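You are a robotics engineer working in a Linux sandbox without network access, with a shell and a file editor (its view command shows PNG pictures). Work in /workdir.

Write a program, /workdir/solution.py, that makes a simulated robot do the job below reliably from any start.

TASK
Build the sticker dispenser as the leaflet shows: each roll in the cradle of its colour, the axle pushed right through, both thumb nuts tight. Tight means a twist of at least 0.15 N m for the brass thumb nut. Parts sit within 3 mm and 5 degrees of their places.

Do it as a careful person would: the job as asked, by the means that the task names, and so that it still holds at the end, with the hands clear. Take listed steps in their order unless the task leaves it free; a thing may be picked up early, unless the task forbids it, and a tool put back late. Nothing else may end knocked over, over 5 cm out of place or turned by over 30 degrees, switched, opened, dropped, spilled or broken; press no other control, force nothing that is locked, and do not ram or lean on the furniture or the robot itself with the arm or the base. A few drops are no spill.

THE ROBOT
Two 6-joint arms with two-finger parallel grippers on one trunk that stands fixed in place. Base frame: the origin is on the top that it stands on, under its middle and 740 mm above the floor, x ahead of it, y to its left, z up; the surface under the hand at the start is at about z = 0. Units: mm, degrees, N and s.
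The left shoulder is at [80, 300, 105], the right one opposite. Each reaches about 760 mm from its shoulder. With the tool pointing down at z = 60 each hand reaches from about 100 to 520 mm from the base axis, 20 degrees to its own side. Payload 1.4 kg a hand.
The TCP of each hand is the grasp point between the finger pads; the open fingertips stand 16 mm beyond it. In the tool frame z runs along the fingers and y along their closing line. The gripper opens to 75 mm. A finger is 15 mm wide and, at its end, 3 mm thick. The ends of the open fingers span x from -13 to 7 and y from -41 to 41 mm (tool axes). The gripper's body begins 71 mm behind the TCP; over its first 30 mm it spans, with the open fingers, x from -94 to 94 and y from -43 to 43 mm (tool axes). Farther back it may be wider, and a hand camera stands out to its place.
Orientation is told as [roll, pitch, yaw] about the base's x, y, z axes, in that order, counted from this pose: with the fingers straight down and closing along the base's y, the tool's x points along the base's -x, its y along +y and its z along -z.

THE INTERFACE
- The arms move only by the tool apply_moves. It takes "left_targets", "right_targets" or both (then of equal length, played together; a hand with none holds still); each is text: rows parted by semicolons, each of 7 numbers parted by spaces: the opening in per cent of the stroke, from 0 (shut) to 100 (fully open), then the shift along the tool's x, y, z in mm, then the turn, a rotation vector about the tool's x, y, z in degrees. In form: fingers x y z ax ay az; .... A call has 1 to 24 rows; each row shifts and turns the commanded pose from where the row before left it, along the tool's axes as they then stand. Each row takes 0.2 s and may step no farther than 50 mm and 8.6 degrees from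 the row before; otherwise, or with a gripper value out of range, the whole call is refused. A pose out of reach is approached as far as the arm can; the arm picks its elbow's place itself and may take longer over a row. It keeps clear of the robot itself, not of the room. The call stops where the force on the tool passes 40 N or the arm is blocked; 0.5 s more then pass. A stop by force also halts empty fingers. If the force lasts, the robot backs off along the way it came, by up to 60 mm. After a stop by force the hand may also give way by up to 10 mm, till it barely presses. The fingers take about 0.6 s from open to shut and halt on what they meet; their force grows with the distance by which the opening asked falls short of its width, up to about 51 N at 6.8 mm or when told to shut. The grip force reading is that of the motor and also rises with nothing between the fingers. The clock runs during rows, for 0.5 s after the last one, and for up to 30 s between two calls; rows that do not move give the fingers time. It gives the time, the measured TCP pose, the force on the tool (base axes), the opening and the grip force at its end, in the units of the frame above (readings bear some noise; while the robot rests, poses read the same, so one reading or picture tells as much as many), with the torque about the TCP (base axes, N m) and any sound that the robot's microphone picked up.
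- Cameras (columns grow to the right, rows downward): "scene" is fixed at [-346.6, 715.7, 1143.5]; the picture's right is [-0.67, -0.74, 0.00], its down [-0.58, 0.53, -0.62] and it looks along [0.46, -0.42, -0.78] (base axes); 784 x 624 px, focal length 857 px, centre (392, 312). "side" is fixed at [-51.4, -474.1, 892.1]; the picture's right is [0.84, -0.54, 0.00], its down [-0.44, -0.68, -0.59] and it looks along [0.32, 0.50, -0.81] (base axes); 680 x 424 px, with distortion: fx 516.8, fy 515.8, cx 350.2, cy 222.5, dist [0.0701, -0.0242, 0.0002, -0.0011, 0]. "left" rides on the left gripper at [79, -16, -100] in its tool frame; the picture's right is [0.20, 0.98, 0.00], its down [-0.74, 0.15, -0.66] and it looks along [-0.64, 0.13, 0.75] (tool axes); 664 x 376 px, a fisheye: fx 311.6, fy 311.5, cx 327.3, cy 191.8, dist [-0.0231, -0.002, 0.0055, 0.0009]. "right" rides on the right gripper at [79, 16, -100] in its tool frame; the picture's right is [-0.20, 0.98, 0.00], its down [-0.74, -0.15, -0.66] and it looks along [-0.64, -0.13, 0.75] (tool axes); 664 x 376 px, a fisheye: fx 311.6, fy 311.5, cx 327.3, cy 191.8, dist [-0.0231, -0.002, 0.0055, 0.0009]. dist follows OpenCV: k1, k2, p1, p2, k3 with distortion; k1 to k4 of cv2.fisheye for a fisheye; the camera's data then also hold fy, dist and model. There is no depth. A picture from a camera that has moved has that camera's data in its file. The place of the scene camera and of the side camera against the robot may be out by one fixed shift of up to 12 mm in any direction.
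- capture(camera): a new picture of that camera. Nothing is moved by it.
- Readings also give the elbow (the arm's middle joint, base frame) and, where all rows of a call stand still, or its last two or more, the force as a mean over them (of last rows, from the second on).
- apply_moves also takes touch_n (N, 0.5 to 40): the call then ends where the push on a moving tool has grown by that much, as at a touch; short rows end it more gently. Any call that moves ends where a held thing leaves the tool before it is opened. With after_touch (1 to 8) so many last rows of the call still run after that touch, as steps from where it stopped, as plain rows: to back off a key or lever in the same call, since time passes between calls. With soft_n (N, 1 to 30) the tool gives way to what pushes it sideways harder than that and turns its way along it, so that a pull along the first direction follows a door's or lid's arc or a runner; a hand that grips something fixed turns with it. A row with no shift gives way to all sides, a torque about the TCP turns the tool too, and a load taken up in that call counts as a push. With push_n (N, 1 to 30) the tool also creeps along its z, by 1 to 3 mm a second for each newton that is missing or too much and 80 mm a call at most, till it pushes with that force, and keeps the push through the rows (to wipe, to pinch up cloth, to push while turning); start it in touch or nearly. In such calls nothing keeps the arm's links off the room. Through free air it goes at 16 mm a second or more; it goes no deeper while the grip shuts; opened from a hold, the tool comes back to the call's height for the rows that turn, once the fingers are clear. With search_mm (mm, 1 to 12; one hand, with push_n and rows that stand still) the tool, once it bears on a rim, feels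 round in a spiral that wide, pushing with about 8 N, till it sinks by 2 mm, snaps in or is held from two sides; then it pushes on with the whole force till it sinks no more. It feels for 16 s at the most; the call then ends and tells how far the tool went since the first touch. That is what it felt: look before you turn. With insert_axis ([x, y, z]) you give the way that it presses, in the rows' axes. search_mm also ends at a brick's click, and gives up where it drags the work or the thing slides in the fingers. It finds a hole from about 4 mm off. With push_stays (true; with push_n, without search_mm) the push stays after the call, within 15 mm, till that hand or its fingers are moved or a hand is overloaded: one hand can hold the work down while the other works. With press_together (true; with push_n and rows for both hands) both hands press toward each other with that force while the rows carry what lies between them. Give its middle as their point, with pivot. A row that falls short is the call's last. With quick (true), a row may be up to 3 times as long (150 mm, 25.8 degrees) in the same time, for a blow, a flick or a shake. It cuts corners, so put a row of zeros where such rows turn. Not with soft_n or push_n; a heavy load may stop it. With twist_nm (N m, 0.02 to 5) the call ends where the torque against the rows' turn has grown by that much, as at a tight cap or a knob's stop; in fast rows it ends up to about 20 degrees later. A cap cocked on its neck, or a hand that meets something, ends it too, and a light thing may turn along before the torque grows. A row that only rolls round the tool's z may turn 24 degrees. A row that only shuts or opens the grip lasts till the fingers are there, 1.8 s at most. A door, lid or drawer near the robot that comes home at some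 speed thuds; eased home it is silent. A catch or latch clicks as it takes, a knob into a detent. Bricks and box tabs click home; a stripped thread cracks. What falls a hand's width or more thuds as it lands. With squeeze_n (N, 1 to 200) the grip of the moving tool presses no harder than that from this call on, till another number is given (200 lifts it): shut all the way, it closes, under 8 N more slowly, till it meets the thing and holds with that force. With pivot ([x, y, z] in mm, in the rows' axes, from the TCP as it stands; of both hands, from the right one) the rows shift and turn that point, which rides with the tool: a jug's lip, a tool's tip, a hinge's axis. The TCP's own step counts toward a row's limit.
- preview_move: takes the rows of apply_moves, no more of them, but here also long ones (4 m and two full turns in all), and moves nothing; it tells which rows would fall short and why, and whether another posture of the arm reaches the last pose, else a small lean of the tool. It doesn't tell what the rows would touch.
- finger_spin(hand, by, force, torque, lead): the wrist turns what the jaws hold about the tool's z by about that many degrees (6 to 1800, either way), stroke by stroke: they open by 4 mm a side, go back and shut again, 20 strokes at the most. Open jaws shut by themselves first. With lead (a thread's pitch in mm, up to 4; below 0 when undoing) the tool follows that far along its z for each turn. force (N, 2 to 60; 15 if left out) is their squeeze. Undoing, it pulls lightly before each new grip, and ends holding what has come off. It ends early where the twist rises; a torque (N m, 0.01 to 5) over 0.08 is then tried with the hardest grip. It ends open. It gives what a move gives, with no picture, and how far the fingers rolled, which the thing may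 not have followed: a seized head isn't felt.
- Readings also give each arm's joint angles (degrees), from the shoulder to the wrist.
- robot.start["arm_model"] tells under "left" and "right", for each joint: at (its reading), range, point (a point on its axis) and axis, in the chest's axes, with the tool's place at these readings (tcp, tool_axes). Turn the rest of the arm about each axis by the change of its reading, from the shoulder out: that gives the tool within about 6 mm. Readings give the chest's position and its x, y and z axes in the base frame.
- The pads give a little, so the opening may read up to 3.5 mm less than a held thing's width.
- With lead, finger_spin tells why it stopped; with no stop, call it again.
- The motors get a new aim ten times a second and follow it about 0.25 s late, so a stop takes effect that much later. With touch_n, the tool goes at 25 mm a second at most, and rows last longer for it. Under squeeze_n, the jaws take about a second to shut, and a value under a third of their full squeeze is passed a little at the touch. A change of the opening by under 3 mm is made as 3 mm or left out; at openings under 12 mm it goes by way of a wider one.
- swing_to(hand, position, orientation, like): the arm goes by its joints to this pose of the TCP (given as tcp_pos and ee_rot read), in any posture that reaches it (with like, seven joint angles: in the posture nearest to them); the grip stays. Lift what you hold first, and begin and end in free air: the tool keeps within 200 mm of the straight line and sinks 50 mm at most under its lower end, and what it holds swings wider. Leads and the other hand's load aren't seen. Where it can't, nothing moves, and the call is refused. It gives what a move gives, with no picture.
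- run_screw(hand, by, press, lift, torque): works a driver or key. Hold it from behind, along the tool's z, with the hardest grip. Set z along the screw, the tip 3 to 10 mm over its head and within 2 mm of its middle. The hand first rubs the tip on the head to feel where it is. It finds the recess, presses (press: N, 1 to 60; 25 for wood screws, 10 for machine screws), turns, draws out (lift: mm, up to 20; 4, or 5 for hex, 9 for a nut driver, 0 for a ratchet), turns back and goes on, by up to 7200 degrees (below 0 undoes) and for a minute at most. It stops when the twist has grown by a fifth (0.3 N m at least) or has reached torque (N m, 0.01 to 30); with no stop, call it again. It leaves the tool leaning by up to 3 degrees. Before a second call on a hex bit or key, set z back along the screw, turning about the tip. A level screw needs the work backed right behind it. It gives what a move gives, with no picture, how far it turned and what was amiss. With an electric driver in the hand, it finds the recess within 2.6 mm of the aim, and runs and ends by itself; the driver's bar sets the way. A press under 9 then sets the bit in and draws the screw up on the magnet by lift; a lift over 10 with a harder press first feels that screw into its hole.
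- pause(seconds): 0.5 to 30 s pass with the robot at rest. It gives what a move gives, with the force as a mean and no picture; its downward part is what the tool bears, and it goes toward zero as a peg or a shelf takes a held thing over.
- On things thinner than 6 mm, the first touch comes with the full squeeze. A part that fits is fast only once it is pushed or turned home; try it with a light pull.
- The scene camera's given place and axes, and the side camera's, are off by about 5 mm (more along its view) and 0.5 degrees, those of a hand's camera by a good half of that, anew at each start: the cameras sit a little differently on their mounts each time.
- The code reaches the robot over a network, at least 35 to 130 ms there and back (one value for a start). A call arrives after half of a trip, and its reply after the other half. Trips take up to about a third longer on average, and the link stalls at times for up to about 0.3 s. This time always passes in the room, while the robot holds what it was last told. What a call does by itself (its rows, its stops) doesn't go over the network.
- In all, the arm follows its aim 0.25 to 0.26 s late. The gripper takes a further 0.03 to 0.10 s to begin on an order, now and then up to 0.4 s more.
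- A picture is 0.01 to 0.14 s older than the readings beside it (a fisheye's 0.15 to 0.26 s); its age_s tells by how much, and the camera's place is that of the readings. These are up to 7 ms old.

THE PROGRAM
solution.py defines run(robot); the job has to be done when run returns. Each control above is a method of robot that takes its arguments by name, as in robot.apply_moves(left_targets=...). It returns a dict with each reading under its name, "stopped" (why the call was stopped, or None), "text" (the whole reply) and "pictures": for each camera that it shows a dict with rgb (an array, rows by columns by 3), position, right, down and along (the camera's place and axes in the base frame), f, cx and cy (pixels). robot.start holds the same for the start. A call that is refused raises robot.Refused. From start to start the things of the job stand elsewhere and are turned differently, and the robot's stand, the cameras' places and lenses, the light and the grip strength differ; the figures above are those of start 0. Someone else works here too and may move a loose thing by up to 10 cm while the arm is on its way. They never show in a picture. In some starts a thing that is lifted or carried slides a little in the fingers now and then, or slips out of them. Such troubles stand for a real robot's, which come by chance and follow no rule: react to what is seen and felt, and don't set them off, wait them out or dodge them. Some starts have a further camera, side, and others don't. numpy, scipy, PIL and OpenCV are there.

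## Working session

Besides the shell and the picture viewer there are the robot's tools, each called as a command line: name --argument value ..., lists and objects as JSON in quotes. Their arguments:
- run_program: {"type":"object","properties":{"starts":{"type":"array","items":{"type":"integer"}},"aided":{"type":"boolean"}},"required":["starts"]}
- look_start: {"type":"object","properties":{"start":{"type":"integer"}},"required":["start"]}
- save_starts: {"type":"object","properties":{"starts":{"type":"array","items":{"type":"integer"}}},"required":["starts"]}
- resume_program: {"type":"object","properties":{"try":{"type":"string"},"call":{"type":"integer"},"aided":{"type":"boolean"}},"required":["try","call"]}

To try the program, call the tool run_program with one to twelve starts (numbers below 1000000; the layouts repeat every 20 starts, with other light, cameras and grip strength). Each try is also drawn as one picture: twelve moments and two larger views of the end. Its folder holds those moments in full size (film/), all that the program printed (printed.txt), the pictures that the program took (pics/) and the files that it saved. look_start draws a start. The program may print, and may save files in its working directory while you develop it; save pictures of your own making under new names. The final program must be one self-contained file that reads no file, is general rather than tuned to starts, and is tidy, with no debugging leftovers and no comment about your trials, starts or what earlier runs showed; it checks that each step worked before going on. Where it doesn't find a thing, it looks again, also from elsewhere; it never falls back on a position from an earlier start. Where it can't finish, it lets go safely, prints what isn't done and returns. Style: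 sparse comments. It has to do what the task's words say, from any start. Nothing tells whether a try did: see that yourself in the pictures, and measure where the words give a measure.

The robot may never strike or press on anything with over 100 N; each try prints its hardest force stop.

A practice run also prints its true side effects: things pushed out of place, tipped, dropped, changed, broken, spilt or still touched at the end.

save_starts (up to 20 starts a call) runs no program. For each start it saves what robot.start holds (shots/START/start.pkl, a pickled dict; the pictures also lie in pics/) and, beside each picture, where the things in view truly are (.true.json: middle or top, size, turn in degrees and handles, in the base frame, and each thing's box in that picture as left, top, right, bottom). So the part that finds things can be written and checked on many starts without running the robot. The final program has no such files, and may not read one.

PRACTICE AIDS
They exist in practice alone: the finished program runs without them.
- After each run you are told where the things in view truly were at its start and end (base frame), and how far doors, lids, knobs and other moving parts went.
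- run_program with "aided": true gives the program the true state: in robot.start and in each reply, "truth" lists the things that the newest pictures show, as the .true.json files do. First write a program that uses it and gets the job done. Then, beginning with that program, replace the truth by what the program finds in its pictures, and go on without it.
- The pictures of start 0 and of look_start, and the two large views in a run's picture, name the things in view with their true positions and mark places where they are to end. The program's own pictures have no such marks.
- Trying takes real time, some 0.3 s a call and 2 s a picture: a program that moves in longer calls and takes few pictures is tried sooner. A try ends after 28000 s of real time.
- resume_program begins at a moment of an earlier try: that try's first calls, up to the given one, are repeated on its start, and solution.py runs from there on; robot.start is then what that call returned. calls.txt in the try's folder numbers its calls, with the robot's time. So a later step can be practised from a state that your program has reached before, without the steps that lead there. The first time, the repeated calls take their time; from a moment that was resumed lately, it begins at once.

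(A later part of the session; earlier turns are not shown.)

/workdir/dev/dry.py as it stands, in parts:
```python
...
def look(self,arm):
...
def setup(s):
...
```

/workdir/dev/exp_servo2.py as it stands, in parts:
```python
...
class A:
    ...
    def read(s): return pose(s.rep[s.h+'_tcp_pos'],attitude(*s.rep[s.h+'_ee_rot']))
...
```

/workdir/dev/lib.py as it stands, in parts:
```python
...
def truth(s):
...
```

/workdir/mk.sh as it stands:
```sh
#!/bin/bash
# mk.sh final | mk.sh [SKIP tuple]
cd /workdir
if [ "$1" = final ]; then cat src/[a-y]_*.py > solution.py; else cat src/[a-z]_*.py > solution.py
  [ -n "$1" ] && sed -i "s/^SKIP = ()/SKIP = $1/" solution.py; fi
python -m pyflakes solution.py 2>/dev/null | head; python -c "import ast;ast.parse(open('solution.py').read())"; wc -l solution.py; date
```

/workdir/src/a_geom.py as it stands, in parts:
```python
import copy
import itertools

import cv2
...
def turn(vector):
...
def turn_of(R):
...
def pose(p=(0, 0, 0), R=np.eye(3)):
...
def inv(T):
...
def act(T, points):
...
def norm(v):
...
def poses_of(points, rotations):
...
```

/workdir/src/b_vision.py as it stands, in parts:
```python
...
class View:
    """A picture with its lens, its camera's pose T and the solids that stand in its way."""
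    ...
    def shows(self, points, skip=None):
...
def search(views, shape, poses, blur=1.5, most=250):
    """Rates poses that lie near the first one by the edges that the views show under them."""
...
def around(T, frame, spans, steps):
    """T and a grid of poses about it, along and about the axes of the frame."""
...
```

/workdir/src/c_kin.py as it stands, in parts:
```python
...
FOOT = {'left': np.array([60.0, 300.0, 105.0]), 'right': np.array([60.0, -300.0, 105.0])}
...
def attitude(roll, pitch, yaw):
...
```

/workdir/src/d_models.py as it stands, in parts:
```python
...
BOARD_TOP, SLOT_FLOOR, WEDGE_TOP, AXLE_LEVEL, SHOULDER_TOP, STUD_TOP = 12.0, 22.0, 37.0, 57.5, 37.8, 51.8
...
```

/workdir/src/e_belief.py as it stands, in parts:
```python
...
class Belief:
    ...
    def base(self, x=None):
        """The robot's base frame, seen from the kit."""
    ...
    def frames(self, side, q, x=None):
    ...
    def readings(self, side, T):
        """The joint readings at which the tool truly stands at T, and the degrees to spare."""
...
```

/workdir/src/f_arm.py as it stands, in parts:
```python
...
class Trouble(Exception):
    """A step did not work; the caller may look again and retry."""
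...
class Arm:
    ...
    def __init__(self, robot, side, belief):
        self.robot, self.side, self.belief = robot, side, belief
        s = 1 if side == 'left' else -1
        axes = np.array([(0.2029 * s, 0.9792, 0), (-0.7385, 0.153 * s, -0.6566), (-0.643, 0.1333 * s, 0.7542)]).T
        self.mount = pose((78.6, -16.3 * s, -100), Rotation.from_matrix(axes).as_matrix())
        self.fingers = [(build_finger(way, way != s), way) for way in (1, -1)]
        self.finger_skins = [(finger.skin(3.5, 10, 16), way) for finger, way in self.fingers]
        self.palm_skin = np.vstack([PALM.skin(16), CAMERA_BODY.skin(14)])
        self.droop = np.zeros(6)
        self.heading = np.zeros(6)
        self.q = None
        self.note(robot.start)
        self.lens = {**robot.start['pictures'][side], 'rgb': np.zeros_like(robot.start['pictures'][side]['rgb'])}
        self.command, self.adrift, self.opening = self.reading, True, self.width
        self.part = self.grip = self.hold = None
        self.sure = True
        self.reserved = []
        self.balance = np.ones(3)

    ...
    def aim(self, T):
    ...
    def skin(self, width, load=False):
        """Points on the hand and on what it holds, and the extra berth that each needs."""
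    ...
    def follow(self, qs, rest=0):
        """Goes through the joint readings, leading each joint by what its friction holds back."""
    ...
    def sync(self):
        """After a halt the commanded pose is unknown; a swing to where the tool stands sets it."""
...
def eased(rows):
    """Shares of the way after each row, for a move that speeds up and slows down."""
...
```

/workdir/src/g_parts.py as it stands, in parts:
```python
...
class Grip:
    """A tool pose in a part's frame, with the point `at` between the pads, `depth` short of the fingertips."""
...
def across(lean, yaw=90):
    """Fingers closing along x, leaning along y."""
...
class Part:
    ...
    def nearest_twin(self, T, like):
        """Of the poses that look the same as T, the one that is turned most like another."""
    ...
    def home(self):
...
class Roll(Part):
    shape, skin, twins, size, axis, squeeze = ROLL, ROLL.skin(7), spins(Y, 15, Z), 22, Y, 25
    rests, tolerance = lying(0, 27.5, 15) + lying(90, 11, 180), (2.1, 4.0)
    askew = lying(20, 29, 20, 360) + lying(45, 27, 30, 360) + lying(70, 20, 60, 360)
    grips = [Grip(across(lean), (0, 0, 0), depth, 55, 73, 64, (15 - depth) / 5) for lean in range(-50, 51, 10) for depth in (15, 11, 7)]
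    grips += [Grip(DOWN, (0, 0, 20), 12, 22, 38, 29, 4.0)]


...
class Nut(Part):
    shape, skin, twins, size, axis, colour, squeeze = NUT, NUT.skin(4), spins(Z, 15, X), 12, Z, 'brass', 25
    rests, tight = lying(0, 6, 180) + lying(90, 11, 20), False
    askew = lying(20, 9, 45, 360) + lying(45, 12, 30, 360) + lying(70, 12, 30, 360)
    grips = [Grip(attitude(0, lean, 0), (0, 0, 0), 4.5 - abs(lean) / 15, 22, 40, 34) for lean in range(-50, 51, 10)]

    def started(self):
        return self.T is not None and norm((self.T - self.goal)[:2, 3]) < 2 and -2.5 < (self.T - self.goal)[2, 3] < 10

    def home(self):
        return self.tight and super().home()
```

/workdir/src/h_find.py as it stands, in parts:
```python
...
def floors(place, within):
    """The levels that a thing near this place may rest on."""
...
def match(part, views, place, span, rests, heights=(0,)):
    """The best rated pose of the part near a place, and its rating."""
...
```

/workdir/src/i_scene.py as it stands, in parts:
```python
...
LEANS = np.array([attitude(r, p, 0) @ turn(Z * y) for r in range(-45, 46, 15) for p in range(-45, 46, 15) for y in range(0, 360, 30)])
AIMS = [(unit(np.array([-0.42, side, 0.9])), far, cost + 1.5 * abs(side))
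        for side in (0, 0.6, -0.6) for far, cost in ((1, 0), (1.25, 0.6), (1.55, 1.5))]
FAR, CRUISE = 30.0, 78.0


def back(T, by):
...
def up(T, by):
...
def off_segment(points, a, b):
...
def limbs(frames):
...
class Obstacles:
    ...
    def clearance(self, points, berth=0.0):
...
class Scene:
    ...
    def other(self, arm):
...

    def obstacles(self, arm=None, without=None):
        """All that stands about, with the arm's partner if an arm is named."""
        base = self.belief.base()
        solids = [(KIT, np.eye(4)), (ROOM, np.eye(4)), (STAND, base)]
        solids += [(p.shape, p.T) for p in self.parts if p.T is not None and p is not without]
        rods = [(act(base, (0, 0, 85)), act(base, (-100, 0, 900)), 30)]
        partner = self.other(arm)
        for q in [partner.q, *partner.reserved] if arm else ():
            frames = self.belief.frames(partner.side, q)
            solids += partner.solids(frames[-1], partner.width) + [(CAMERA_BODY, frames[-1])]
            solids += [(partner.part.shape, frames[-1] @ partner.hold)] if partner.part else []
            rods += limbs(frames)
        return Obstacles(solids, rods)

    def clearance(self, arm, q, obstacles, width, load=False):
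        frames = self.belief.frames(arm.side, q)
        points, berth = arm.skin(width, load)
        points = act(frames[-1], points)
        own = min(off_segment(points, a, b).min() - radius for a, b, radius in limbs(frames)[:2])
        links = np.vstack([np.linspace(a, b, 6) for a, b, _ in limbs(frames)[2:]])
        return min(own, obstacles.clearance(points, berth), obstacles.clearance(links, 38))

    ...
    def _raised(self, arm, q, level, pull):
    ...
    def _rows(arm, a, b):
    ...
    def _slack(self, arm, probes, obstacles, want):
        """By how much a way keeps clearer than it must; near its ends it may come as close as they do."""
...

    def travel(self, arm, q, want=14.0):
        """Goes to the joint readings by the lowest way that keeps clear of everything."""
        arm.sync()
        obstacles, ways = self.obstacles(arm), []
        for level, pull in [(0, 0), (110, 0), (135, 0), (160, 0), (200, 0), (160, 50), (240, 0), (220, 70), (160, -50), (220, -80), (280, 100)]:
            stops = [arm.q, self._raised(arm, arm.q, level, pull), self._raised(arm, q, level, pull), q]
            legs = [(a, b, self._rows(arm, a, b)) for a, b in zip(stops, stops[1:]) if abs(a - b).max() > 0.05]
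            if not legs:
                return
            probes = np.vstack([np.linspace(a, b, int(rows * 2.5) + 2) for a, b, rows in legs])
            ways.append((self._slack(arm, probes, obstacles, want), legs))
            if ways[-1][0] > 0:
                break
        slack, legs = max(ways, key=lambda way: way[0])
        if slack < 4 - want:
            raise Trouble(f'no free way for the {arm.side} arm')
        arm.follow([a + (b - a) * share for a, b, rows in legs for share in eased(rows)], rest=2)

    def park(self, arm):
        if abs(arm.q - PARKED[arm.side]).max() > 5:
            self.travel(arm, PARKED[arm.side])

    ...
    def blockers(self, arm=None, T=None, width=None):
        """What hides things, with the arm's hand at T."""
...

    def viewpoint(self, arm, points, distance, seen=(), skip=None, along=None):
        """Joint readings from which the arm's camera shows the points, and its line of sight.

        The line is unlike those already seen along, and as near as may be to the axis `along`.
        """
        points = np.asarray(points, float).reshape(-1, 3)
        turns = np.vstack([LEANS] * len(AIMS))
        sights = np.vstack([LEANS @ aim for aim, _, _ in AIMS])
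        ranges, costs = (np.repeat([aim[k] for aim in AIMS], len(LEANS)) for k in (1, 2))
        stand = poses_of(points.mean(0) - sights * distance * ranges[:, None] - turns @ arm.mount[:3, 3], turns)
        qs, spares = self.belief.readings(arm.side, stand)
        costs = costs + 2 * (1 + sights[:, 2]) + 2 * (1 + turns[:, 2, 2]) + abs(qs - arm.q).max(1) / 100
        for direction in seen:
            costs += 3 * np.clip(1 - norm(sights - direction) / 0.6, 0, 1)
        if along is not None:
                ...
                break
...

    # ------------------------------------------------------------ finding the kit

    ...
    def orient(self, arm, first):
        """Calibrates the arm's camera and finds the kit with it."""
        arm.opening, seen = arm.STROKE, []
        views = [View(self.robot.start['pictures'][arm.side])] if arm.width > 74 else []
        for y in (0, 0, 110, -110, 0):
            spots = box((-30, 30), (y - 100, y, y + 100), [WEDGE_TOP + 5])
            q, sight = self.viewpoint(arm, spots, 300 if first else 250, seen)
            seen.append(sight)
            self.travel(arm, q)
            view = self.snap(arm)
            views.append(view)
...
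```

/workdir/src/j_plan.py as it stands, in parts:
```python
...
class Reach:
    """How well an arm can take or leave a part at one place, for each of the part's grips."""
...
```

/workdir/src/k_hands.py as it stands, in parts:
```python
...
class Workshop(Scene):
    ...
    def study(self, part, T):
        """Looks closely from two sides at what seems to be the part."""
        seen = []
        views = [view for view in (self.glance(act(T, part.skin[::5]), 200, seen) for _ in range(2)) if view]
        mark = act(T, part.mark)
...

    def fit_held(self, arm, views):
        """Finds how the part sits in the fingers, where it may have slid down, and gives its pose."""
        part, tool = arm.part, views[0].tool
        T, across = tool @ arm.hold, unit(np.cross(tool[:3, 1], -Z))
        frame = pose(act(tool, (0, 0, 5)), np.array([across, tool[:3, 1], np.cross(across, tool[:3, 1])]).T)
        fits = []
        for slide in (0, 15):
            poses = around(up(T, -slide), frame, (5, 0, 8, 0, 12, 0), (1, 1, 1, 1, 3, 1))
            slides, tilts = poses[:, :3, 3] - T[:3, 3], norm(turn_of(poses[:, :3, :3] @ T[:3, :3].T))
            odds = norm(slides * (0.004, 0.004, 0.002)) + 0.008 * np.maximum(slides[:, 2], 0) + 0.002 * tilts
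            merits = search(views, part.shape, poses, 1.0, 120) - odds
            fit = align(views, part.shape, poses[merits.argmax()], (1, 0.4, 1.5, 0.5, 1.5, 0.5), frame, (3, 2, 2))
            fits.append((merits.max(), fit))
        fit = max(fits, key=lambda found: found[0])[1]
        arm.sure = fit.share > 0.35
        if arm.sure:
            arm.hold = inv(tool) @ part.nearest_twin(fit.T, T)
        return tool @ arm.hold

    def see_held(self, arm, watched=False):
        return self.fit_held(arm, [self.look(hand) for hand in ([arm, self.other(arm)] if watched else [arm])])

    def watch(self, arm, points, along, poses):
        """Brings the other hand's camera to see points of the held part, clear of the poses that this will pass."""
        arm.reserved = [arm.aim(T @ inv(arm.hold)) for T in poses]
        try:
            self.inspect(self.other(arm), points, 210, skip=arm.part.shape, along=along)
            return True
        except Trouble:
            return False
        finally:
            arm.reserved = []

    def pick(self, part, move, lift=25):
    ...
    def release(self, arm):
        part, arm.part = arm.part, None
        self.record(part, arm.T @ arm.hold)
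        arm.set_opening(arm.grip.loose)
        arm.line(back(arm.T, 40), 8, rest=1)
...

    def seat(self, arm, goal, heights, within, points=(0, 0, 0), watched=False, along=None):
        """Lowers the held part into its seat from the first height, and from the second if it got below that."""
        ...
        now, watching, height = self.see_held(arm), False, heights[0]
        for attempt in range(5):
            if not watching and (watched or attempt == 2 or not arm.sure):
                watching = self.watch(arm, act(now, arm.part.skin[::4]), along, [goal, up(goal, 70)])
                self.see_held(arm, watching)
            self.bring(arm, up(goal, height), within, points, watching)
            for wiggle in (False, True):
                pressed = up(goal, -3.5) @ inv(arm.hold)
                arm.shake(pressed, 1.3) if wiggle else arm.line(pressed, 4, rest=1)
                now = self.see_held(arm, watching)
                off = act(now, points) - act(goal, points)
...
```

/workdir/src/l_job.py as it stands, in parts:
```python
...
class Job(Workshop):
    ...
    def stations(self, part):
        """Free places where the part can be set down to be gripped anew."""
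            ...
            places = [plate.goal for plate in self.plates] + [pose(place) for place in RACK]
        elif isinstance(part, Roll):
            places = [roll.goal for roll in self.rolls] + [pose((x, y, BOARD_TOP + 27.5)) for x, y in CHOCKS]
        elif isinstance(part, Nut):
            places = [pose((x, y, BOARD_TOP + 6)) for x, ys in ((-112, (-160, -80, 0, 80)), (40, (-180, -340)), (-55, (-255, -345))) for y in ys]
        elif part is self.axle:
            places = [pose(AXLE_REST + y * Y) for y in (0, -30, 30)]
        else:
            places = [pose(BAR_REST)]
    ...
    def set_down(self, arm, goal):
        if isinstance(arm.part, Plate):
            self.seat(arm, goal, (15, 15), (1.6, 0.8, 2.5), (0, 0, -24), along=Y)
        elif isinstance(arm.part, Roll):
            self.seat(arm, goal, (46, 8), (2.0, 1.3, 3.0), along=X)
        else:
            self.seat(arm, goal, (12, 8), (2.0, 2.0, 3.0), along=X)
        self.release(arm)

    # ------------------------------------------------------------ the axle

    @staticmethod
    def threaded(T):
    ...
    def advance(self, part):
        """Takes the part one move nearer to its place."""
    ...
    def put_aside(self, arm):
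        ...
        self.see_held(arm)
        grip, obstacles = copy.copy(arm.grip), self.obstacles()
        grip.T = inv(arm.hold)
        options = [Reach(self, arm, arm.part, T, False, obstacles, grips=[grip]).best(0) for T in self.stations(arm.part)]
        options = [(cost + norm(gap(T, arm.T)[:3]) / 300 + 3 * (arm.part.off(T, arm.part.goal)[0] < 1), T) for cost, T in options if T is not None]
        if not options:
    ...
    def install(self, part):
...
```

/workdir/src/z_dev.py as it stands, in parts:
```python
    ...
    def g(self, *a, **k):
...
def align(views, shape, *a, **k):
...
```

View /workdir/v/m.png

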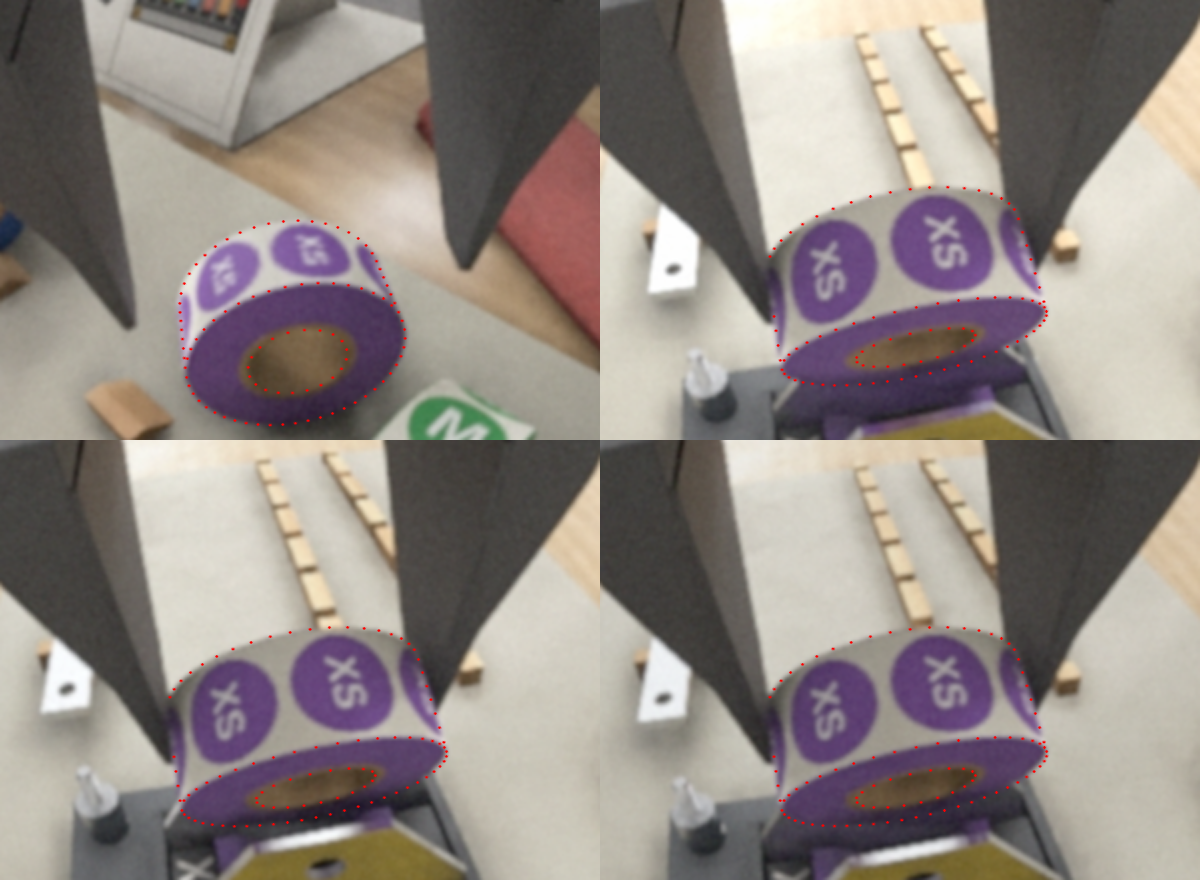

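```bash
cd /workdir && export OMP_NUM_THREADS=1; python - <<'EOF'
def sub(f,a,b,n=1):
    s=open(f).read(); assert a in s,(f,a); open(f,'w').write(s.replace(a,b) if n==0 else s.replace(a,b,n))
f='src/k_hands.py'
s=open(f).read()
a=s.index("    def fit_held"); b=s.index("    def see_held")
s=s[:a]+'''    def fit_held(self, arm, views):
        """Finds how the part sits in the fingers, where it may have slid and tipped, and gives its pose."""
        part, tool = arm.part, views[0].tool
        T, frame = tool @ arm.hold, tool @ pose((0, 0, 5))

        def best_fit(starts, spans):
            guesses = []
            for start in starts:
                poses = around(start, frame, spans, (1, 1, 1, 1, 3, 1))
                slides, tilts = poses[:, :3, 3] - T[:3, 3], norm(turn_of(poses[:, :3, :3] @ T[:3, :3].T))
                odds = norm(slides * (0.004, 0.004, 0.002)) + 0.008 * np.maximum(slides[:, 2], 0) + 0.002 * tilts
                merits = search(views, part.shape, poses, 1.0, 120) - odds / len(starts) ** 0.5
                guesses.append((merits.max(), poses[merits.argmax()]))
            return max((align(views, part.shape, guess, (1, 0.4, 1.5, 0.5, 2, 0.5), frame, (3, 2, 2))
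                        for _, guess in sorted(guesses, key=lambda g: -g[0])[:3]), key=lambda fit: fit.share)

        fit = best_fit([T], (5, 0, 12, 0, 12, 0))
        if fit.share < 0.5:
            starts = around(up(T, -12), frame, (0, 0, 9, 0, 36, 0), (1, 1, 9, 1, 9, 1))[1:]
            wide = best_fit(starts, (12, 0, 4, 0, 3, 0))
            fit = wide if wide.share > max(0.45, fit.share + 0.15) else fit
        arm.sure = fit.share > 0.35
        if arm.sure:
            arm.hold = inv(tool) @ part.nearest_twin(fit.T, T)
        return tool @ arm.hold

'''+s[b:]
open(f,'w').write(s)
EOF
python dev/t_held.py 010_start16 49,50,52,53; grep -h "held" runs/013_start*/printed.txt runs/010_start4/printed.txt runs/010_start1/printed.txt | python -c "
import sys,re,collections,numpy as np
d=collections.defaultdict(list)
for l in sys.stdin:
    m=re.match(r'\s*held (.*) ([\d.]+)/(\d+) v(\d)',l); k=[w for w in ('plate','roll','axle','bar','nut') if w in m[1]][0]; d[k,m[4]].append(float(m[2]))
for k,v in d.items(): print(k,len(v),np.percentile(v,[0,5,25,50,100]).round(2))"
cat > dev/t3.py <<'EOF'
exec(open('/workdir/dev/dry.py').read().split("if __name__")[0])
_i=Scene.inspect
def ins(self,arm,*a,**k):
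    try: return _i(self,arm,*a,**k)
    except Trouble as t: print(t); raise
Scene.inspect=ins
for s in (4,8):
    j=setup(s)
    for a in j.arms: j.park(a)
    for p in j.plates+j.rolls+[j.axle]: p.T=p.goal
    j.install(j.bar); print(j.out)
EOF
python dev/t3.py
```

```text
49 purple roll [  0.3  -3.2 -13.5  23.9  -0.1   0.3] [ 7.1 -0.3 13.9] True 0.4s
50 purple roll [  0.2  -3.3 -13.5  23.7   0.    0.3] [ 7.2 -0.2 13.9] True 0.4s
52 purple roll [  0.1  -4.8 -12.5  22.8  -0.    0.4] [ 8.7  0.  12.5] True 0.3s
53 purple roll [  0.1  -4.8 -12.3  22.8  -0.2   0.6] [ 8.7  0.1 12.4] True 0.3s
no free way for the right arm
['pee:l1.1', 'NOWATCH']
no free way for the right arm
['pee:l1.1', 'NOWATCH']Traceback (most recent call last):
  File "<string>", line 5, in <module>
    m=re.match(r'\s*held (.*) ([\d.]+)/(\d+) v(\d)',l); k=[w for w in ('plate','roll','axle','bar','nut') if w in m[1]][0]; d[k,m[4]].append(float(m[2]))
                                                                                                                  ~^^^
TypeError: 'NoneType' object is not subscriptable
```

```bash
cd /workdir && export OMP_NUM_THREADS=1; python - <<'EOF'
def sub(f,a,b,n=1):
    s=open(f).read(); assert a in s,(f,a); open(f,'w').write(s.replace(a,b) if n==0 else s.replace(a,b,n))
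f='src/i_scene.py'
sub(f,'''    def obstacles(self, arm=None, without=None):
        """All that stands about, with the arm's partner if an arm is named."""''','''    def obstacles(self, arm=None, without=None, reserved=()):
        """All that stands about; if an arm is named, also its partner, as it stands and at the reserved readings."""''')
sub(f,"[partner.q, *partner.reserved]","[partner.q, *reserved]")
s=open(f).read()
a=s.index("    def viewpoint("); b=s.index("    # ------------------------------------------------------------ finding the kit")
s=s[:a]+'''    def viewpoints(self, arm, points, distance, seen, skip=None, along=None, reserved=()):
        """Yields joint readings from which the arm's camera shows the points, the best first, with the line of sight.

        The line is unlike those already seen along, and as near as may be to the axis `along`.
        """
        points = np.asarray(points, float).reshape(-1, 3)
        turns = np.vstack([LEANS] * len(AIMS))
        sights = np.vstack([LEANS @ aim for aim, _, _ in AIMS])
        ranges, costs = (np.repeat([aim[k] for aim in AIMS], len(LEANS)) for k in (1, 2))
        stand = poses_of(points.mean(0) - sights * distance * ranges[:, None] - turns @ arm.mount[:3, 3], turns)
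        qs, spares = self.belief.readings(arm.side, stand)
        costs = costs + 2 * (1 + sights[:, 2]) + 2 * (1 + turns[:, 2, 2]) + abs(qs - arm.q).max(1) / 100
        for direction in seen:
            costs += 3 * np.clip(1 - norm(sights - direction) / 0.6, 0, 1)
        if along is not None:
            costs += 7 * np.maximum(0.7 - abs(sights @ along), 0)
        usable = np.flatnonzero((spares > 3) & (stand[:, 2, 3] > CRUISE + 20))
        obstacles, probe, rated = self.obstacles(arm, reserved=reserved), View(arm.lens), []
        for k in [*usable[np.argsort(costs[usable])[:900]], None]:
            while rated and (k is None or rated[0][0] <= costs[k]):
                best = heapq.heappop(rated)[1]
                yield qs[best], sights[best]
            if k is not None and self.clearance(arm, qs[k], obstacles, arm.opening, True) > 20:
                probe.T, probe.blockers = stand[k] @ arm.mount, self.blockers(arm, stand[k], arm.opening)
                heapq.heappush(rated, (costs[k] + 8 * (1 - probe.shows(points, skip).mean()), k))

    def face(self, arm, points, distance, seen=None, **wishes):
        arm.opening, seen = arm.STROKE, [] if seen is None else seen
        arm.sync()
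        for q, sight in itertools.islice(self.viewpoints(arm, points, distance, seen, **wishes), 8):
            way = self.way(arm, q)
            if way is not None:
                seen.append(sight)
                return arm.follow(way, rest=2)
        raise Trouble(f'the {arm.side} arm has no place to look from')

    def inspect(self, arm, points, distance, seen=None, **wishes):
        self.face(arm, points, distance, seen, **wishes)
        return self.look(arm)

'''+s[b:]
a=s.index("    def travel("); b=s.index("    def park(")
s=s[:a]+'''    def way(self, arm, q, want=14.0):
        """The lowest way to the joint readings that keeps clear of everything, or None."""
        obstacles, ways = self.obstacles(arm), []
        for level, pull in DETOURS:
            stops = [arm.q, self._raised(arm, arm.q, level, pull), self._raised(arm, q, level, pull), q]
            legs = [(a, b, self._rows(arm, a, b)) for a, b in zip(stops, stops[1:]) if abs(a - b).max() > 0.05]
            if not legs:
                return [q]
            probes = np.vstack([np.linspace(a, b, int(rows * 2.5) + 2) for a, b, rows in legs])
            ways.append((self._slack(arm, probes, obstacles, want), legs))
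            if ways[-1][0] > 0:
                break
        slack, legs = max(ways, key=lambda way: way[0])
        return [a + (b - a) * share for a, b, rows in legs for share in eased(rows)] if slack > 4 - want else None

    def travel(self, arm, q):
        arm.sync()
        way = self.way(arm, q)
        if way is None:
            raise Trouble(f'there is no free way for the {arm.side} arm')
        arm.follow(way, rest=2)

'''+s[b:]
s=s.replace("FAR, CRUISE = 30.0, 78.0\n","FAR, CRUISE = 30.0, 78.0\nDETOURS = [(0, 0), (110, 0), (135, 0), (160, 0), (200, 0), (160, 50), (240, 0), (220, 70), (160, -50), (220, -80), (280, 100), (160, -130)]\n")
s=s.replace("""            q, sight = self.viewpoint(arm, spots, 300 if first else 250, seen)
            seen.append(sight)
            self.travel(arm, q)
""","""            self.face(arm, spots, 300 if first else 250, seen)
""").replace("        arm.opening, seen = arm.STROKE, []\n        views = [View(","        seen = []\n        views = [View(")
open(f,'w').write(s)
sub('src/a_geom.py',"import copy\n","import copy\nimport heapq\n")
sub('src/f_arm.py',"        self.reserved = []\n","")
sub('src/k_hands.py',"""        arm.reserved = [arm.aim(T @ inv(arm.hold)) for T in poses]
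        try:
            self.inspect(self.other(arm), points, 210, skip=arm.part.shape, along=along)
            return True
        except Trouble:
            return False
        finally:
            arm.reserved = []
""","""        reserved = [arm.aim(T @ inv(arm.hold)) for T in poses]
        try:
            self.inspect(self.other(arm), points, 210, skip=arm.part.shape, along=along, reserved=reserved)
            return True
        except Trouble:
            return False
""")
EOF
python dev/t3.py; cat > dev/t4.py <<'EOF'
exec(open('/workdir/dev/dry.py').read().split("if __name__")[0])
j=setup(0)
for a in j.arms: j.park(a)
for p in j.plates+j.rolls+[j.axle,j.bar]: p.T=p.goal
n=j.nuts[1]; ob=j.obstacles(without=n); print(n.T[:3,3])
for arm in j.arms:
    r=Reach(j,arm,n,n.T,True,ob); print(arm.side,np.isfinite(r.costs).sum(0))
    for g,grip in enumerate(n.grips):
        for k in np.argsort(r.costs[:,g])[:3]:
            if np.isfinite(r.costs[k,g]):
                q=r.qs[0,k,g]; fr=j.belief.frames(arm.side,q); pts,berth=arm.skin(grip.wide); pts=act(fr[-1],pts)
                print(g,k,round(r.costs[k,g],1),q.round(0),[round(j.clearance(arm,qq,ob,grip.wide),1) for qq in r.qs[:,k,g]],'own',[round(off_segment(pts,a,b).min()-rr,1) for a,b,rr in limbs(fr)[:2]],'low',pts[:,2].min().round(1))
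EOF
python dev/t4.py
```

```text
['pee:l1.1', 'W']
['pee:l1.1', 'W']
[-151. -351.   11.]
left [7 4 2 0 0 0 0 0 3 3 6]
0 46 2.7 [-99.  60.  58.  39.  44. -79.] [np.float64(-36.7), np.float64(-42.1), np.float64(-34.3)] own [np.float64(417.8), np.float64(206.3)] low -9.8
0 45 3.7 [-99.  53.  79.  10.  46. -81.] [np.float64(-39.0), np.float64(-56.5), np.float64(-38.7)] own [np.float64(389.0), np.float64(231.1)] low -19.8
0 21 4.1 [-66.  67.  48.  41. -54.  61.] [np.float64(-20.3), np.float64(-9.6), np.float64(-7.3)] own [np.float64(396.6), np.float64(178.2)] low -19.8
1 46 4.3 [-100.   70.   44.   49.   54.  -75.] [np.float64(-48.4), np.float64(-61.5), np.float64(-48.2)] own [np.float64(420.6), np.float64(177.6)] low -29.0
1 45 4.5 [-101.   61.   67.   18.   57.  -76.] [np.float64(-46.0), np.float64(-46.6), np.float64(-41.6)] own [np.float64(394.0), np.float64(202.3)] low -35.4
1 44 5.7 [-101.   59.   80.  -10.   59.  -79.] [np.float64(-44.1), np.float64(-58.4), np.float64(-46.7)] own [np.float64(377.3), np.float64(215.1)] low -38.7
2 45 5.8 [-101.   72.   49.   33.   67.  -69.] [np.float64(-53.0), np.float64(-51.0), np.float64(-54.1)] own [np.float64(398.6), np.float64(170.3)] low -50.5
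2 44 6.4 [-102.   67.   65.    3.   69.  -73.] [np.float64(-57.6), np.float64(-55.8), np.float64(-54.3)] own [np.float64(383.0), np.float64(193.2)] low -49.3
8 34 5.5 [-97.  57.  59.  46.  63. 104.] [np.float64(-28.3), np.float64(-44.6), np.float64(-22.8)] own [np.float64(424.3), np.float64(221.2)] low -34.7
8 33 6.1 [-98.  49.  82.  15.  65. 103.] [np.float64(-30.6), np.float64(-53.3), np.float64(-28.6)] own [np.float64(403.0), np.float64(240.8)] low -38.3
8 32 6.6 [-98.  47.  96. -15.  67. 100.] [np.float64(-30.3), np.float64(-52.2), np.float64(-30.7)] own [np.float64(386.3), np.float64(248.2)] low -38.5
9 34 3.6 [-95.  50.  69.  36.  52.  97.] [np.float64(-14.0), np.float64(-31.5), np.float64(-10.2)] own [np.float64(422.1), np.float64(227.4)] low -12.0
9 33 4.5 [-95.  43.  90.   6.  53.  96.] [np.float64(-21.7), np.float64(-36.3), np.float64(-10.9)] own [np.float64(387.2), np.float64(243.8)] low -19.7
9 32 5.8 [-95.  43. 105. -24.  54.  94.] [np.float64(-27.4), np.float64(-39.7), np.float64(-20.0)] own [np.float64(363.9), np.float64(246.4)] low -25.4
10 34 2.7 [-92.  46.  74.  32.  41.  92.] [np.float64(-0.2), np.float64(-8.6), np.float64(6.5)] own [np.float64(412.9), np.float64(230.2)] low -3.2
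10 33 3.8 [-92.  39.  96.   2.  41.  92.] [np.float64(-5.0), np.float64(-14.6), np.float64(3.7)] own [np.float64(373.2), np.float64(246.6)] low -6.9
10 32 5.2 [-92.  39. 110. -28.  42.  91.] [np.float64(-15.6), np.float64(-26.3), np.float64(-0.9)] own [np.float64(346.9), np.float64(246.5)] low -13.6
right [11  6  0  0  0  0  0  0  2  3  4]
0 0 1.9 [  8.  16. 134.  70.   5.  -6.] [np.float64(-6.8), np.float64(10.3), np.float64(-6.3)] own [np.float64(25.8), np.float64(-6.8)] low 7.1
0 1 2.1 [  0.  17. 134.  70.  12.  10.] [np.float64(-8.1), np.float64(8.1), np.float64(-7.6)] own [np.float64(25.8), np.float64(-7.8)] low 1.5
0 23 2.4 [ 15.  18. 132.  72.  -2. -21.] [np.float64(-8.1), np.float64(10.8), np.float64(-4.3)] own [np.float64(26.0), np.float64(-4.3)] low 1.5
1 0 3.5 [  7.  27. 129.  74.   5.  -5.] [np.float64(-9.9), np.float64(-3.5), np.float64(-1.8)] own [np.float64(25.9), np.float64(3.0)] low -8.6
1 1 3.7 [  2.  27. 130.  74.  11.  10.] [np.float64(-20.5), np.float64(-6.4), np.float64(-7.5)] own [np.float64(25.9), np.float64(2.1)] low -19.9
1 23 4.1 [ 12.  28. 128.  75.  -0. -19.] [np.float64(-20.5), np.float64(-6.4), np.float64(-7.5)] own [np.float64(26.1), np.float64(2.7)] low -19.9
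8 40 7.0 [-128.   25.  159.   70.   24.  110.] [np.float64(-35.8), np.float64(-34.5), np.float64(-35.8)] own [np.float64(-35.8), np.float64(-17.7)] low -38.5
8 32 7.7 [ 115.   28.  147.   76.  -37. -105.] [np.float64(-28.2), np.float64(-28.5), np.float64(-15.6)] own [np.float64(-8.7), np.float64(5.3)] low -38.5
9 40 6.1 [-112.   19.  158.   71.   30.  102.] [np.float64(-37.5), np.float64(-34.4), np.float64(-37.5)] own [np.float64(-37.5), np.float64(-19.5)] low -25.4
9 33 6.1 [ 107.    8.  151.   76.  -37. -105.] [np.float64(-21.7), np.float64(-2.7), np.float64(-24.2)] own [np.float64(-12.3), np.float64(-8.5)] low -19.7
9 32 7.2 [104.  24. 146.  77. -37. -99.] [np.float64(-27.4), np.float64(-13.9), np.float64(-9.3)] own [np.float64(1.8), np.float64(5.0)] low -25.4
10 33 5.1 [ 95.   4. 149.  75. -36. -95.] [np.float64(-7.0), np.float64(-0.7), np.float64(-16.4)] own [np.float64(-2.9), np.float64(-7.0)] low -6.9
10 40 5.5 [-97.  14. 157.  71.  34.  94.] [np.float64(-33.2), np.float64(-27.5), np.float64(-33.2)] own [np.float64(-33.2), np.float64(-22.4)] low -13.6
10 32 6.8 [ 94.  22. 143.  77. -36. -93.] [np.float64(-15.6), np.float64(-31.5), np.float64(-2.1)] own [np.float64(12.2), np.float64(8.7)] low -13.6
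```

```bash
cd /workdir && export OMP_NUM_THREADS=1; python - <<'EOF'
def sub(f,a,b,n=1):
    s=open(f).read(); assert a in s,(f,a); open(f,'w').write(s.replace(a,b) if n==0 else s.replace(a,b,n))
f='src/g_parts.py'
sub(f,"4.5 - abs(lean) / 15, 22, 40, 34) for lean in range(-50, 51, 10)]\n","4.5 - abs(lean) / 15, 22, 40, 34) for lean in range(-50, 51, 10)]\n    grips += [Grip(attitude(0, lean, 0), (0, 0, 0), 5, 22, 38, 32, 2.0) for lean in (-90, -80, -65, 65, 80)]\n")
sub(f,"""    grips = [Grip(across(lean), (0, 0, 0), depth, 55, 73, 64, (15 - depth) / 5) for lean in range(-50, 51, 10) for depth in (15, 11, 7)]
""","""    grips = [Grip(across(lean), (0, 0, 0), depth, 55, 73, 64, (19 - depth) / 5) for lean in range(-60, 61, 10) for depth in (19, 15, 11, 7)]
""")
f='src/l_job.py'
sub(f,"""for y in ys]
        elif part is self.axle:""","""for y in ys]
            tipped = [pose((0, 0, 5.2), turn(Z * yaw) @ turn(X * 35)) for yaw in range(0, 360, 90)]
            places += [T @ tip for T in places[4:] for tip in tipped] if abs(part.last[2, 2]) < 0.8 else []
        elif part is self.axle:""")
sub(f,"""        else:
            self.seat(arm, goal, (12, 8), (2.0, 2.0, 3.0), along=X)
        self.release(arm)
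""","""        else:
            self.seat(arm, goal, (12, 8), (2.0, 2.0, 3.0), along=X)
        self.release(arm)
        if isinstance(part, Nut) and abs(goal[2, 2]) < 0.95:
            part.T = None
""")
sub(f,"""        if isinstance(arm.part, Plate):
            self.seat(arm, goal, (15, 15)""","""        part = arm.part
        if isinstance(part, Plate):
            self.seat(arm, goal, (15, 15)""")
sub(f,"        elif isinstance(arm.part, Roll):\n            self.seat(arm, goal, (46","        elif isinstance(part, Roll):\n            self.seat(arm, goal, (46")
sub(f,"if abs(part.last[2, 2]) < 0.8 else []","if part.T is not None and abs(part.T[2, 2]) < 0.8 else []")
sub(f,"""        grip, obstacles = copy.copy(arm.grip), self.obstacles()
        grip.T = inv(arm.hold)
        options = [Reach(self, arm, arm.part, T, False, obstacles, grips=[grip]).best(0) for T in self.stations(arm.part)]
""","""        options = [self.leaving(arm, T) for T in self.stations(arm.part)]
""")
f='src/k_hands.py'
sub(f,"    def seat(self",'''    def leaving(self, arm, T):
        """The cost and the pose for leaving the part at T, as it now sits in the fingers."""
        grip = copy.copy(arm.grip)
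        grip.T = inv(arm.hold)
        return Reach(self, arm, arm.part, T, False, self.obstacles(), grips=[grip]).best(0)

    def seat(self''')
sub(f,"""        for attempt in range(5):
            if not watching""","""        for attempt in range(5):
            if norm(turn_of((arm.hold @ arm.grip.T)[:3, :3])) > 8:
                goal = self.leaving(arm, goal)[1]
                if goal is None:
                    raise Trouble(f'the {arm.part.name} has tipped in the fingers')
                self.travel(arm, arm.aim(up(goal, heights[0] + 12) @ inv(arm.hold)))
                arm.grip = copy.copy(arm.grip)
                arm.grip.T, height = inv(arm.hold), heights[0]
            if not watching""")
f='src/z_dev.py'
EOF
cat > dev/t5.py <<'EOF'
exec(open('/workdir/dev/dry.py').read().split("if __name__")[0])
rng=np.random.default_rng(int(sys.argv[2])); kind=sys.argv[1]
def fnd(self,p,views=()):
    p.T=pose((*self.move.end[:2,3],BOARD_TOP+6)); return True
Job.find=fnd
ok=0;N=int(sys.argv[3])
for i in range(N):
    s=rng.choice([0,1,2,4,6,8,15,16]); j=setup(s)
    for a in j.arms: j.park(a)
    for p in j.plates: p.T=p.goal
    for p in j.rolls: p.T=p.goal
    if kind=='nut':
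        j.axle.T=j.axle.goal; j.bar.T=j.bar.goal; k=rng.integers(2); p=j.nuts[k]; j.nuts[1-k].T=j.nuts[1-k].goal if k else None
    else: p=j.rolls[rng.integers(6)]
    while 1:
        xy=np.array([rng.uniform(-250,0 if kind=='nut' else 170),rng.uniform(-430,-100 if kind=='nut' else 150),0]); R,h=p.rests[-1 if kind=='roll' else rng.integers(1,len(p.rests))]
        T=pose(xy+Z*(floors(xy,.01)[0]+h),R)
        if j.obstacles(without=p).clearance(act(T,p.skin))>0 and min(norm((act(j.belief.base(),f)-xy)[:2]) for f in FOOT.values())>70: break
    p.T=T
    try:
        for _ in range(3):
            if not p.home(): j.advance(p)
    except Trouble as t: j.out.append(str(t))
    ok+=p.home()
    if not p.home() or i<3: print(s,xy[:2].round(0),(xy+j.belief.kit[:3,3])[:2].round(0),R[:,2],' '.join(j.out),flush=True)
print(kind,ok,N)
EOF
(python dev/t5.py nut 1 30 > v/d1.txt 2>&1 &); python dev/t5.py roll 1 30; python dev/dry.py 0 3 13; cat v/d1.txt
```

```text
4 [ 149. -346.] [ 479. -216.] [ 0. -1.  0.] blu:r7.5
15 [-119. -184.] [ 161. -154.] [ 0. -1.  0.] ora:r7.0
2 [-238.    7.] [92. 37.] [ 0. -1.  0.] red:r9.7
6 [-170.   35.] [160.  15.] [ 0. -1.  0.] no hand can bring the red roll to its place
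2 [ 88. 129.] [418. 159.] [ 0. -1.  0.] no hand can bring the red roll to its place
6 [-204. -312.] [ 126. -332.] [ 0. -1.  0.] no hand can bring the green roll to its place
roll 27 30
Trying again: no hand can bring the thumb nut 2 to its place.
Trying again: no hand can bring the thumb nut 2 to its place.
Trying again: no hand can bring the thumb nut 2 to its place.
Trying again: no hand can bring the thumb nut 2 to its place.
Trying again: no hand can bring the thumb nut 2 to its place.
Trying again: no hand can bring the thumb nut 2 to its place.
Trying again: no hand can bring the thumb nut 2 to its place.
Trouble('the thumb nut 2 could not be put in its place')
0 pur:r3.7 yel:l1.9 gre:r2.3 blu:r1.4 red:r1.4 ora:r1.7 axl:r5.0w19.6 W pee:l1.1 W thu:l0.9 Tl24 sim 277 cpu 7
3 pur:r3.7 yel:l1.4 gre:r2.2 blu:r2.4 red:r1.3 ora:r1.3 axl:r5.0w19.6 W pee:l1.1 W thu:r0.1>[-112. -160.] thu:l0.1 Tl24 thu:r4.2 Tr24 sim 320 cpu 7
13 pur:r5.0 yel:l1.3 gre:r4.7 blu:l1.4 red:r4.5 ora:r1.3 axl:l3.1w19.6 W pee:l1.1 W thu:l1.4 Tl24 thu:r0.1 Tr24 sim 334 cpu 7
Traceback (most recent call last):
  File "/workdir/dev/t5.py", line 22, in <module>
    if not p.home(): j.advance(p)
                     ~~~~~~~~~^^^
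  File "/workdir/src/l_job.py", line 186, in advance
    move = plan(self, part, part.goal, self.stations(part) if lift else [], **ending)
  File "/workdir/src/j_plan.py", line 67, in plan
    takes = [Reach(scene, arm, part, part.T, True, obstacles) for arm in scene.arms]
             ~~~~~^^^^^^^^^^^^^^^^^^^^^^^^^^^^^^^^^^^^^^^^^^^
  File "/workdir/src/j_plan.py", line 15, in __init__
    self.places = T @ part.twins
                  ~~^~~~~~~~~~~~
ValueError: matmul: Input operand 0 does not have enough dimensions (has 0, gufunc core with signature (n?,k),(k,m?)->(n?,m?) requires 1)
```

```bash
cd /workdir && export OMP_NUM_THREADS=1; sed -i 's/own = min(off_segment(points, a, b).min() - radius for a, b, radius in limbs(frames)\[:2\])/own = min(off_segment(points, a, b).min() - radius + 9 for a, b, radius in limbs(frames)[:2])/' src/i_scene.py; sed -i 's/            if not p.home(): j.advance(p)/            if p.T is None: j.find(p)\n            if not p.home(): j.advance(p)/; s/for _ in range(3):/for _ in range(4):/' dev/t5.py; (python dev/t5.py nut 1 30 > v/d1.txt 2>&1 &); python dev/dry.py 0 7 9 10 14 2>&1 | uniq; sleep 45; cat v/d1.txt
```

```text
Trying again: no hand can bring the thumb nut 2 to its place.
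Trouble('the thumb nut 2 could not be put in its place')
0 pur:r3.7 yel:l1.9 gre:r2.3 blu:r1.4 red:r1.4 ora:r1.3 axl:r5.0w19.6 W pee:l1.1 W thu:l0.9 Tl24 sim 277 cpu 8
7 pur:r2.6 yel:l2.1 gre:r1.6 blu:r2.3 red:r1.7 ora:r1.5 axl:r2.7w19.6 W pee:l1.1 W thu:r0.1>[-112.    0.] thu:l0.1 Tl24 thu:r0.1 Tr24 sim 330 cpu 6
9 pur:r2.9 yel:l2.3 gre:r1.6 blu:r3.6 red:r1.3 ora:r1.4 axl:r2.7w19.6 W pee:l1.1 W thu:r0.1>[-112.    0.] thu:l0.1 Tl24 thu:r0.1 Tr24 sim 334 cpu 6
10 pur:r2.6 yel:r2.3 gre:r1.6 blu:r1.3 red:r2.6 ora:r1.4 axl:r2.7w19.6 W pee:l1.1 W thu:r0.1>[-112.    0.] thu:l0.1 Tl24 thu:r0.1 Tr24 sim 319 cpu 6
14 pur:r2.6 yel:l1.6 gre:r4.2>[ -15. -215.]w22 gre:r1.6 blu:r1.3 red:r2.6 ora:r1.4 axl:r2.7w19.6 W pee:l1.1 W thu:r0.1>[-112.    0.] thu:l0.1 Tl24 thu:r0.1 Tr24 sim 347 cpu 6
4 [ -12. -382.] [ 318. -252.] [0.64 0.77 0.  ] thu:l5.1>[ -55. -255.] thu:r0.3 Tr24
16 [ -62. -252.] [ 268. -322.] [ 0. -1.  0.] thu:r2.2>[ -55. -255.] thu:r1.3 Tr24
15 [ -53. -330.] [ 227. -300.] [ 0.34 -0.94  0.  ] thu:l3.2>[  40. -180.] thu:l1.8 Tl24
15 [-230. -148.] [  50. -118.] [ 0.34 -0.94  0.  ] no hand can bring the thumb nut 1 to its place
15 [-234. -158.] [  46. -128.] [ 0.98 -0.17  0.  ] thu:r2.1>[ -55. -255.] there is no free way for the right arm
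nut 28 30
```

```bash
cd /workdir && export OMP_NUM_THREADS=1; sed -i 's/for arm in j.arms:$/for arm in j.arms[1:]:/; s/\[round(j.clearance(arm,qq,ob,grip.wide),1) for qq in r.qs\[:,k,g\]\]/np.round([j.clearance(arm,qq,ob,grip.wide) for qq in r.qs[:,k,g]],1)/; s/\[round(off_segment(pts,a,b).min()-rr,1) for a,b,rr in limbs(fr)\[:2\]\]/np.round([off_segment(pts,a,b).min()-rr+9 for a,b,rr in limbs(fr)[:2]],1)/; s/\[:3\]:/[:2]:/' dev/t4.py; python dev/t4.py; python - <<'EOF'
exec(open('/workdir/dev/lib.py').read())
for t in truth(0):
    if 'nut' in t['name']: print(t)
EOF
```

```text
[-151. -351.   11.]
right [11  6  0  0  0  0  0  0  2  3  4 14 16 16  8 15]
0 0 1.9 [  8.  16. 134.  70.   5.  -6.] [-3.  19.3  2.7] own [34.8  2.2] low 7.1
0 1 2.1 [  0.  17. 134.  70.  12.  10.] [-8.1 10.8  1.4] own [34.8  1.2] low 1.5
1 0 3.5 [  7.  27. 129.  74.   5.  -5.] [-9.9 -3.5 -1.8] own [34.9 12. ] low -8.6
1 1 3.7 [  2.  27. 130.  74.  11.  10.] [-20.5  -6.4  -7.5] own [34.9 11.1] low -19.9
8 40 7.0 [-128.   25.  159.   70.   24.  110.] [-27.7 -28.5 -26.8] own [-26.8  -8.7] low -38.5
8 32 7.7 [ 115.   28.  147.   76.  -37. -105.] [-28.2 -28.5 -15.5] own [ 0.3 14.3] low -38.5
9 40 6.1 [-112.   19.  158.   71.   30.  102.] [-28.5 -25.4 -28.5] own [-28.5 -10.5] low -25.4
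9 33 6.1 [ 107.    8.  151.   76.  -37. -105.] [-21.7  -2.7 -15.2] own [-3.3  0.5] low -19.7
10 33 5.1 [ 95.   4. 149.  75. -36. -95.] [-5.   8.3 -7.4] own [6.1 2. ] low -6.9
10 40 5.5 [-97.  14. 157.  71.  34.  94.] [-26.9 -18.5 -24.2] own [-24.2 -13.4] low -13.6
11 0 0.0 [ 14. -34. 152.  62.   0. -14.] [-19.  -23.9 -20.9] own [-15.2 -19. ] low 6.0
11 1 0.3 [ -8. -33. 153.  62.  15.   9.] [-24.7 -24.7 -22.7] own [-24.7 -21.1] low 0.5
12 0 0.1 [ 11. -20. 148.  62.   2. -11.] [-16.  -15.8 -22.5] own [-12.1 -16. ] low 5.3
12 1 0.4 [ -6. -20. 149.  62.  14.   8.] [-24.7 -21.2 -26.6] own [-16.6 -24.7] low 0.0
13 0 0.7 [  9.  -1. 141.  65.   4.  -8.] [-15.    2.1 -10.6] own [ 15.1 -15. ] low 4.5
13 1 0.9 [ -2.  -1. 142.  65.  13.   9.] [-21.5  -1.4 -16.1] own [ 12.7 -21.5] low -0.7
14 36 1.5 [ 40. -68. 159.  70. -16. -38.] [-22.4 -17.7 -21.6] own [-17.9 -22.4] low 3.8
14 35 1.8 [ 66. -44. 156.  70. -29. -63.] [-21.5 -17.  -14.2] own [-16.  -21.5] low -0.8
15 36 0.1 [ 20. -48. 155.  63.  -3. -19.] [-20.5 -25.7 -25. ] own [-17.7 -20.5] low 5.0
15 37 0.4 [-12. -48. 157.  64.  17.  10.] [-22.4 -19.9 -21.5] own [-21.9 -22.4] low -0.5
{'name': 'brass thumb nut', 'centre': [147.0, -176.0, 18.0], 'size': [22.0, 22.0, 12.0], 'yaw': -84.0, 'tilt': 0, 'foot_top_z': [12.0, 24.0]}
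```

```bash
cd /workdir && export OMP_NUM_THREADS=1; python - <<'EOF'
def sub(f,a,b,n=1):
    s=open(f).read(); assert a in s,(f,a); open(f,'w').write(s.replace(a,b) if n==0 else s.replace(a,b,n))
f='src/g_parts.py'
sub(f,"for lean in (-90, -80, -65, 65, 80)]\n","for lean in (-90, -80, -65, 65, 80)]\n    grips += [Grip(attitude(0, lean, 0), attitude(0, lean, 0) @ (4, 0, 0), 0.5, 22, 38, 32, 2.0) for lean in (-55, -45)]\n")
EOF
python dev/dry.py 0 2>&1 | uniq; ./mk.sh "('plate','roll','axle')"
```

```text
Trying again: no hand can bring the thumb nut 2 to its place.
Trouble('the thumb nut 2 could not be put in its place')
0 pur:r3.7 yel:l1.9 gre:r2.3 blu:r1.4 red:r1.4 ora:r1.3 axl:r5.0w19.6 W pee:l1.1 W thu:l0.9 Tl24 sim 277 cpu 8
1848 solution.py
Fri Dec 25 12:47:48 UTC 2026
```

```bash
cd /workdir && export OMP_NUM_THREADS=1; python dev/t4.py | grep "^1[67] "; cat >> dev/t4.py <<'EOF'
for T in j.stations(n):
    r=Reach(j,j.arms[1],n,T,False,ob); print(T[:3,3].round(0),T[:3,2].round(1),[round(float(r.best(g)[0]),1) for g in (0,16,17)])
EOF
python dev/t4.py | tail -24 | head -12
```

```text
16 0 1.4 [  8.   9. 136.  69.   5.  -7.] [-5.3 12.9 -2.6] own [31.8 -5.3] low 10.2
16 1 1.7 [ -1.  10. 137.  69.  12.  10.] [-7.2 10.2 -4.9] own [31.7 -7.2] low 4.8
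17 0 2.8 [  7.  20. 132.  72.   5.  -5.] [-6.7 13.8  5.1] own [32.8  5.6] low 5.9
17 1 3.0 [  1.  21. 132.  72.  11.  10.] [-6.4  2.4  0.2] own [32.7  4.6] low -5.8
[-112. -160.   18.] [0. 0. 1.] [3.0, inf, 3.7]
[-112.  -80.   18.] [0. 0. 1.] [3.0, inf, 3.7]
[-112.    0.   18.] [0. 0. 1.] [4.6, inf, 3.7]
[-112.   80.   18.] [0. 0. 1.] [4.6, inf, 3.7]
[  40. -180.   18.] [0. 0. 1.] [4.6, inf, 3.7]
[  40. -340.   18.] [0. 0. 1.] [4.6, inf, 3.7]
[ -55. -255.   18.] [0. 0. 1.] [3.1, inf, 3.7]
[ -55. -345.   18.] [0. 0. 1.] [inf, inf, 3.7]
[  40. -180.   23.] [ 0.  -0.6  0.8] [1.4, 2.9, 0.7]
[  40. -180.   23.] [ 0.6 -0.   0.8] [0.3, 0.5, 0.1]
[  40. -180.   23.] [0.  0.6 0.8] [0.3, 0.5, 0.1]
[  40. -180.   23.] [-0.6  0.   0.8] [3.0, 5.6, 2.8]
```

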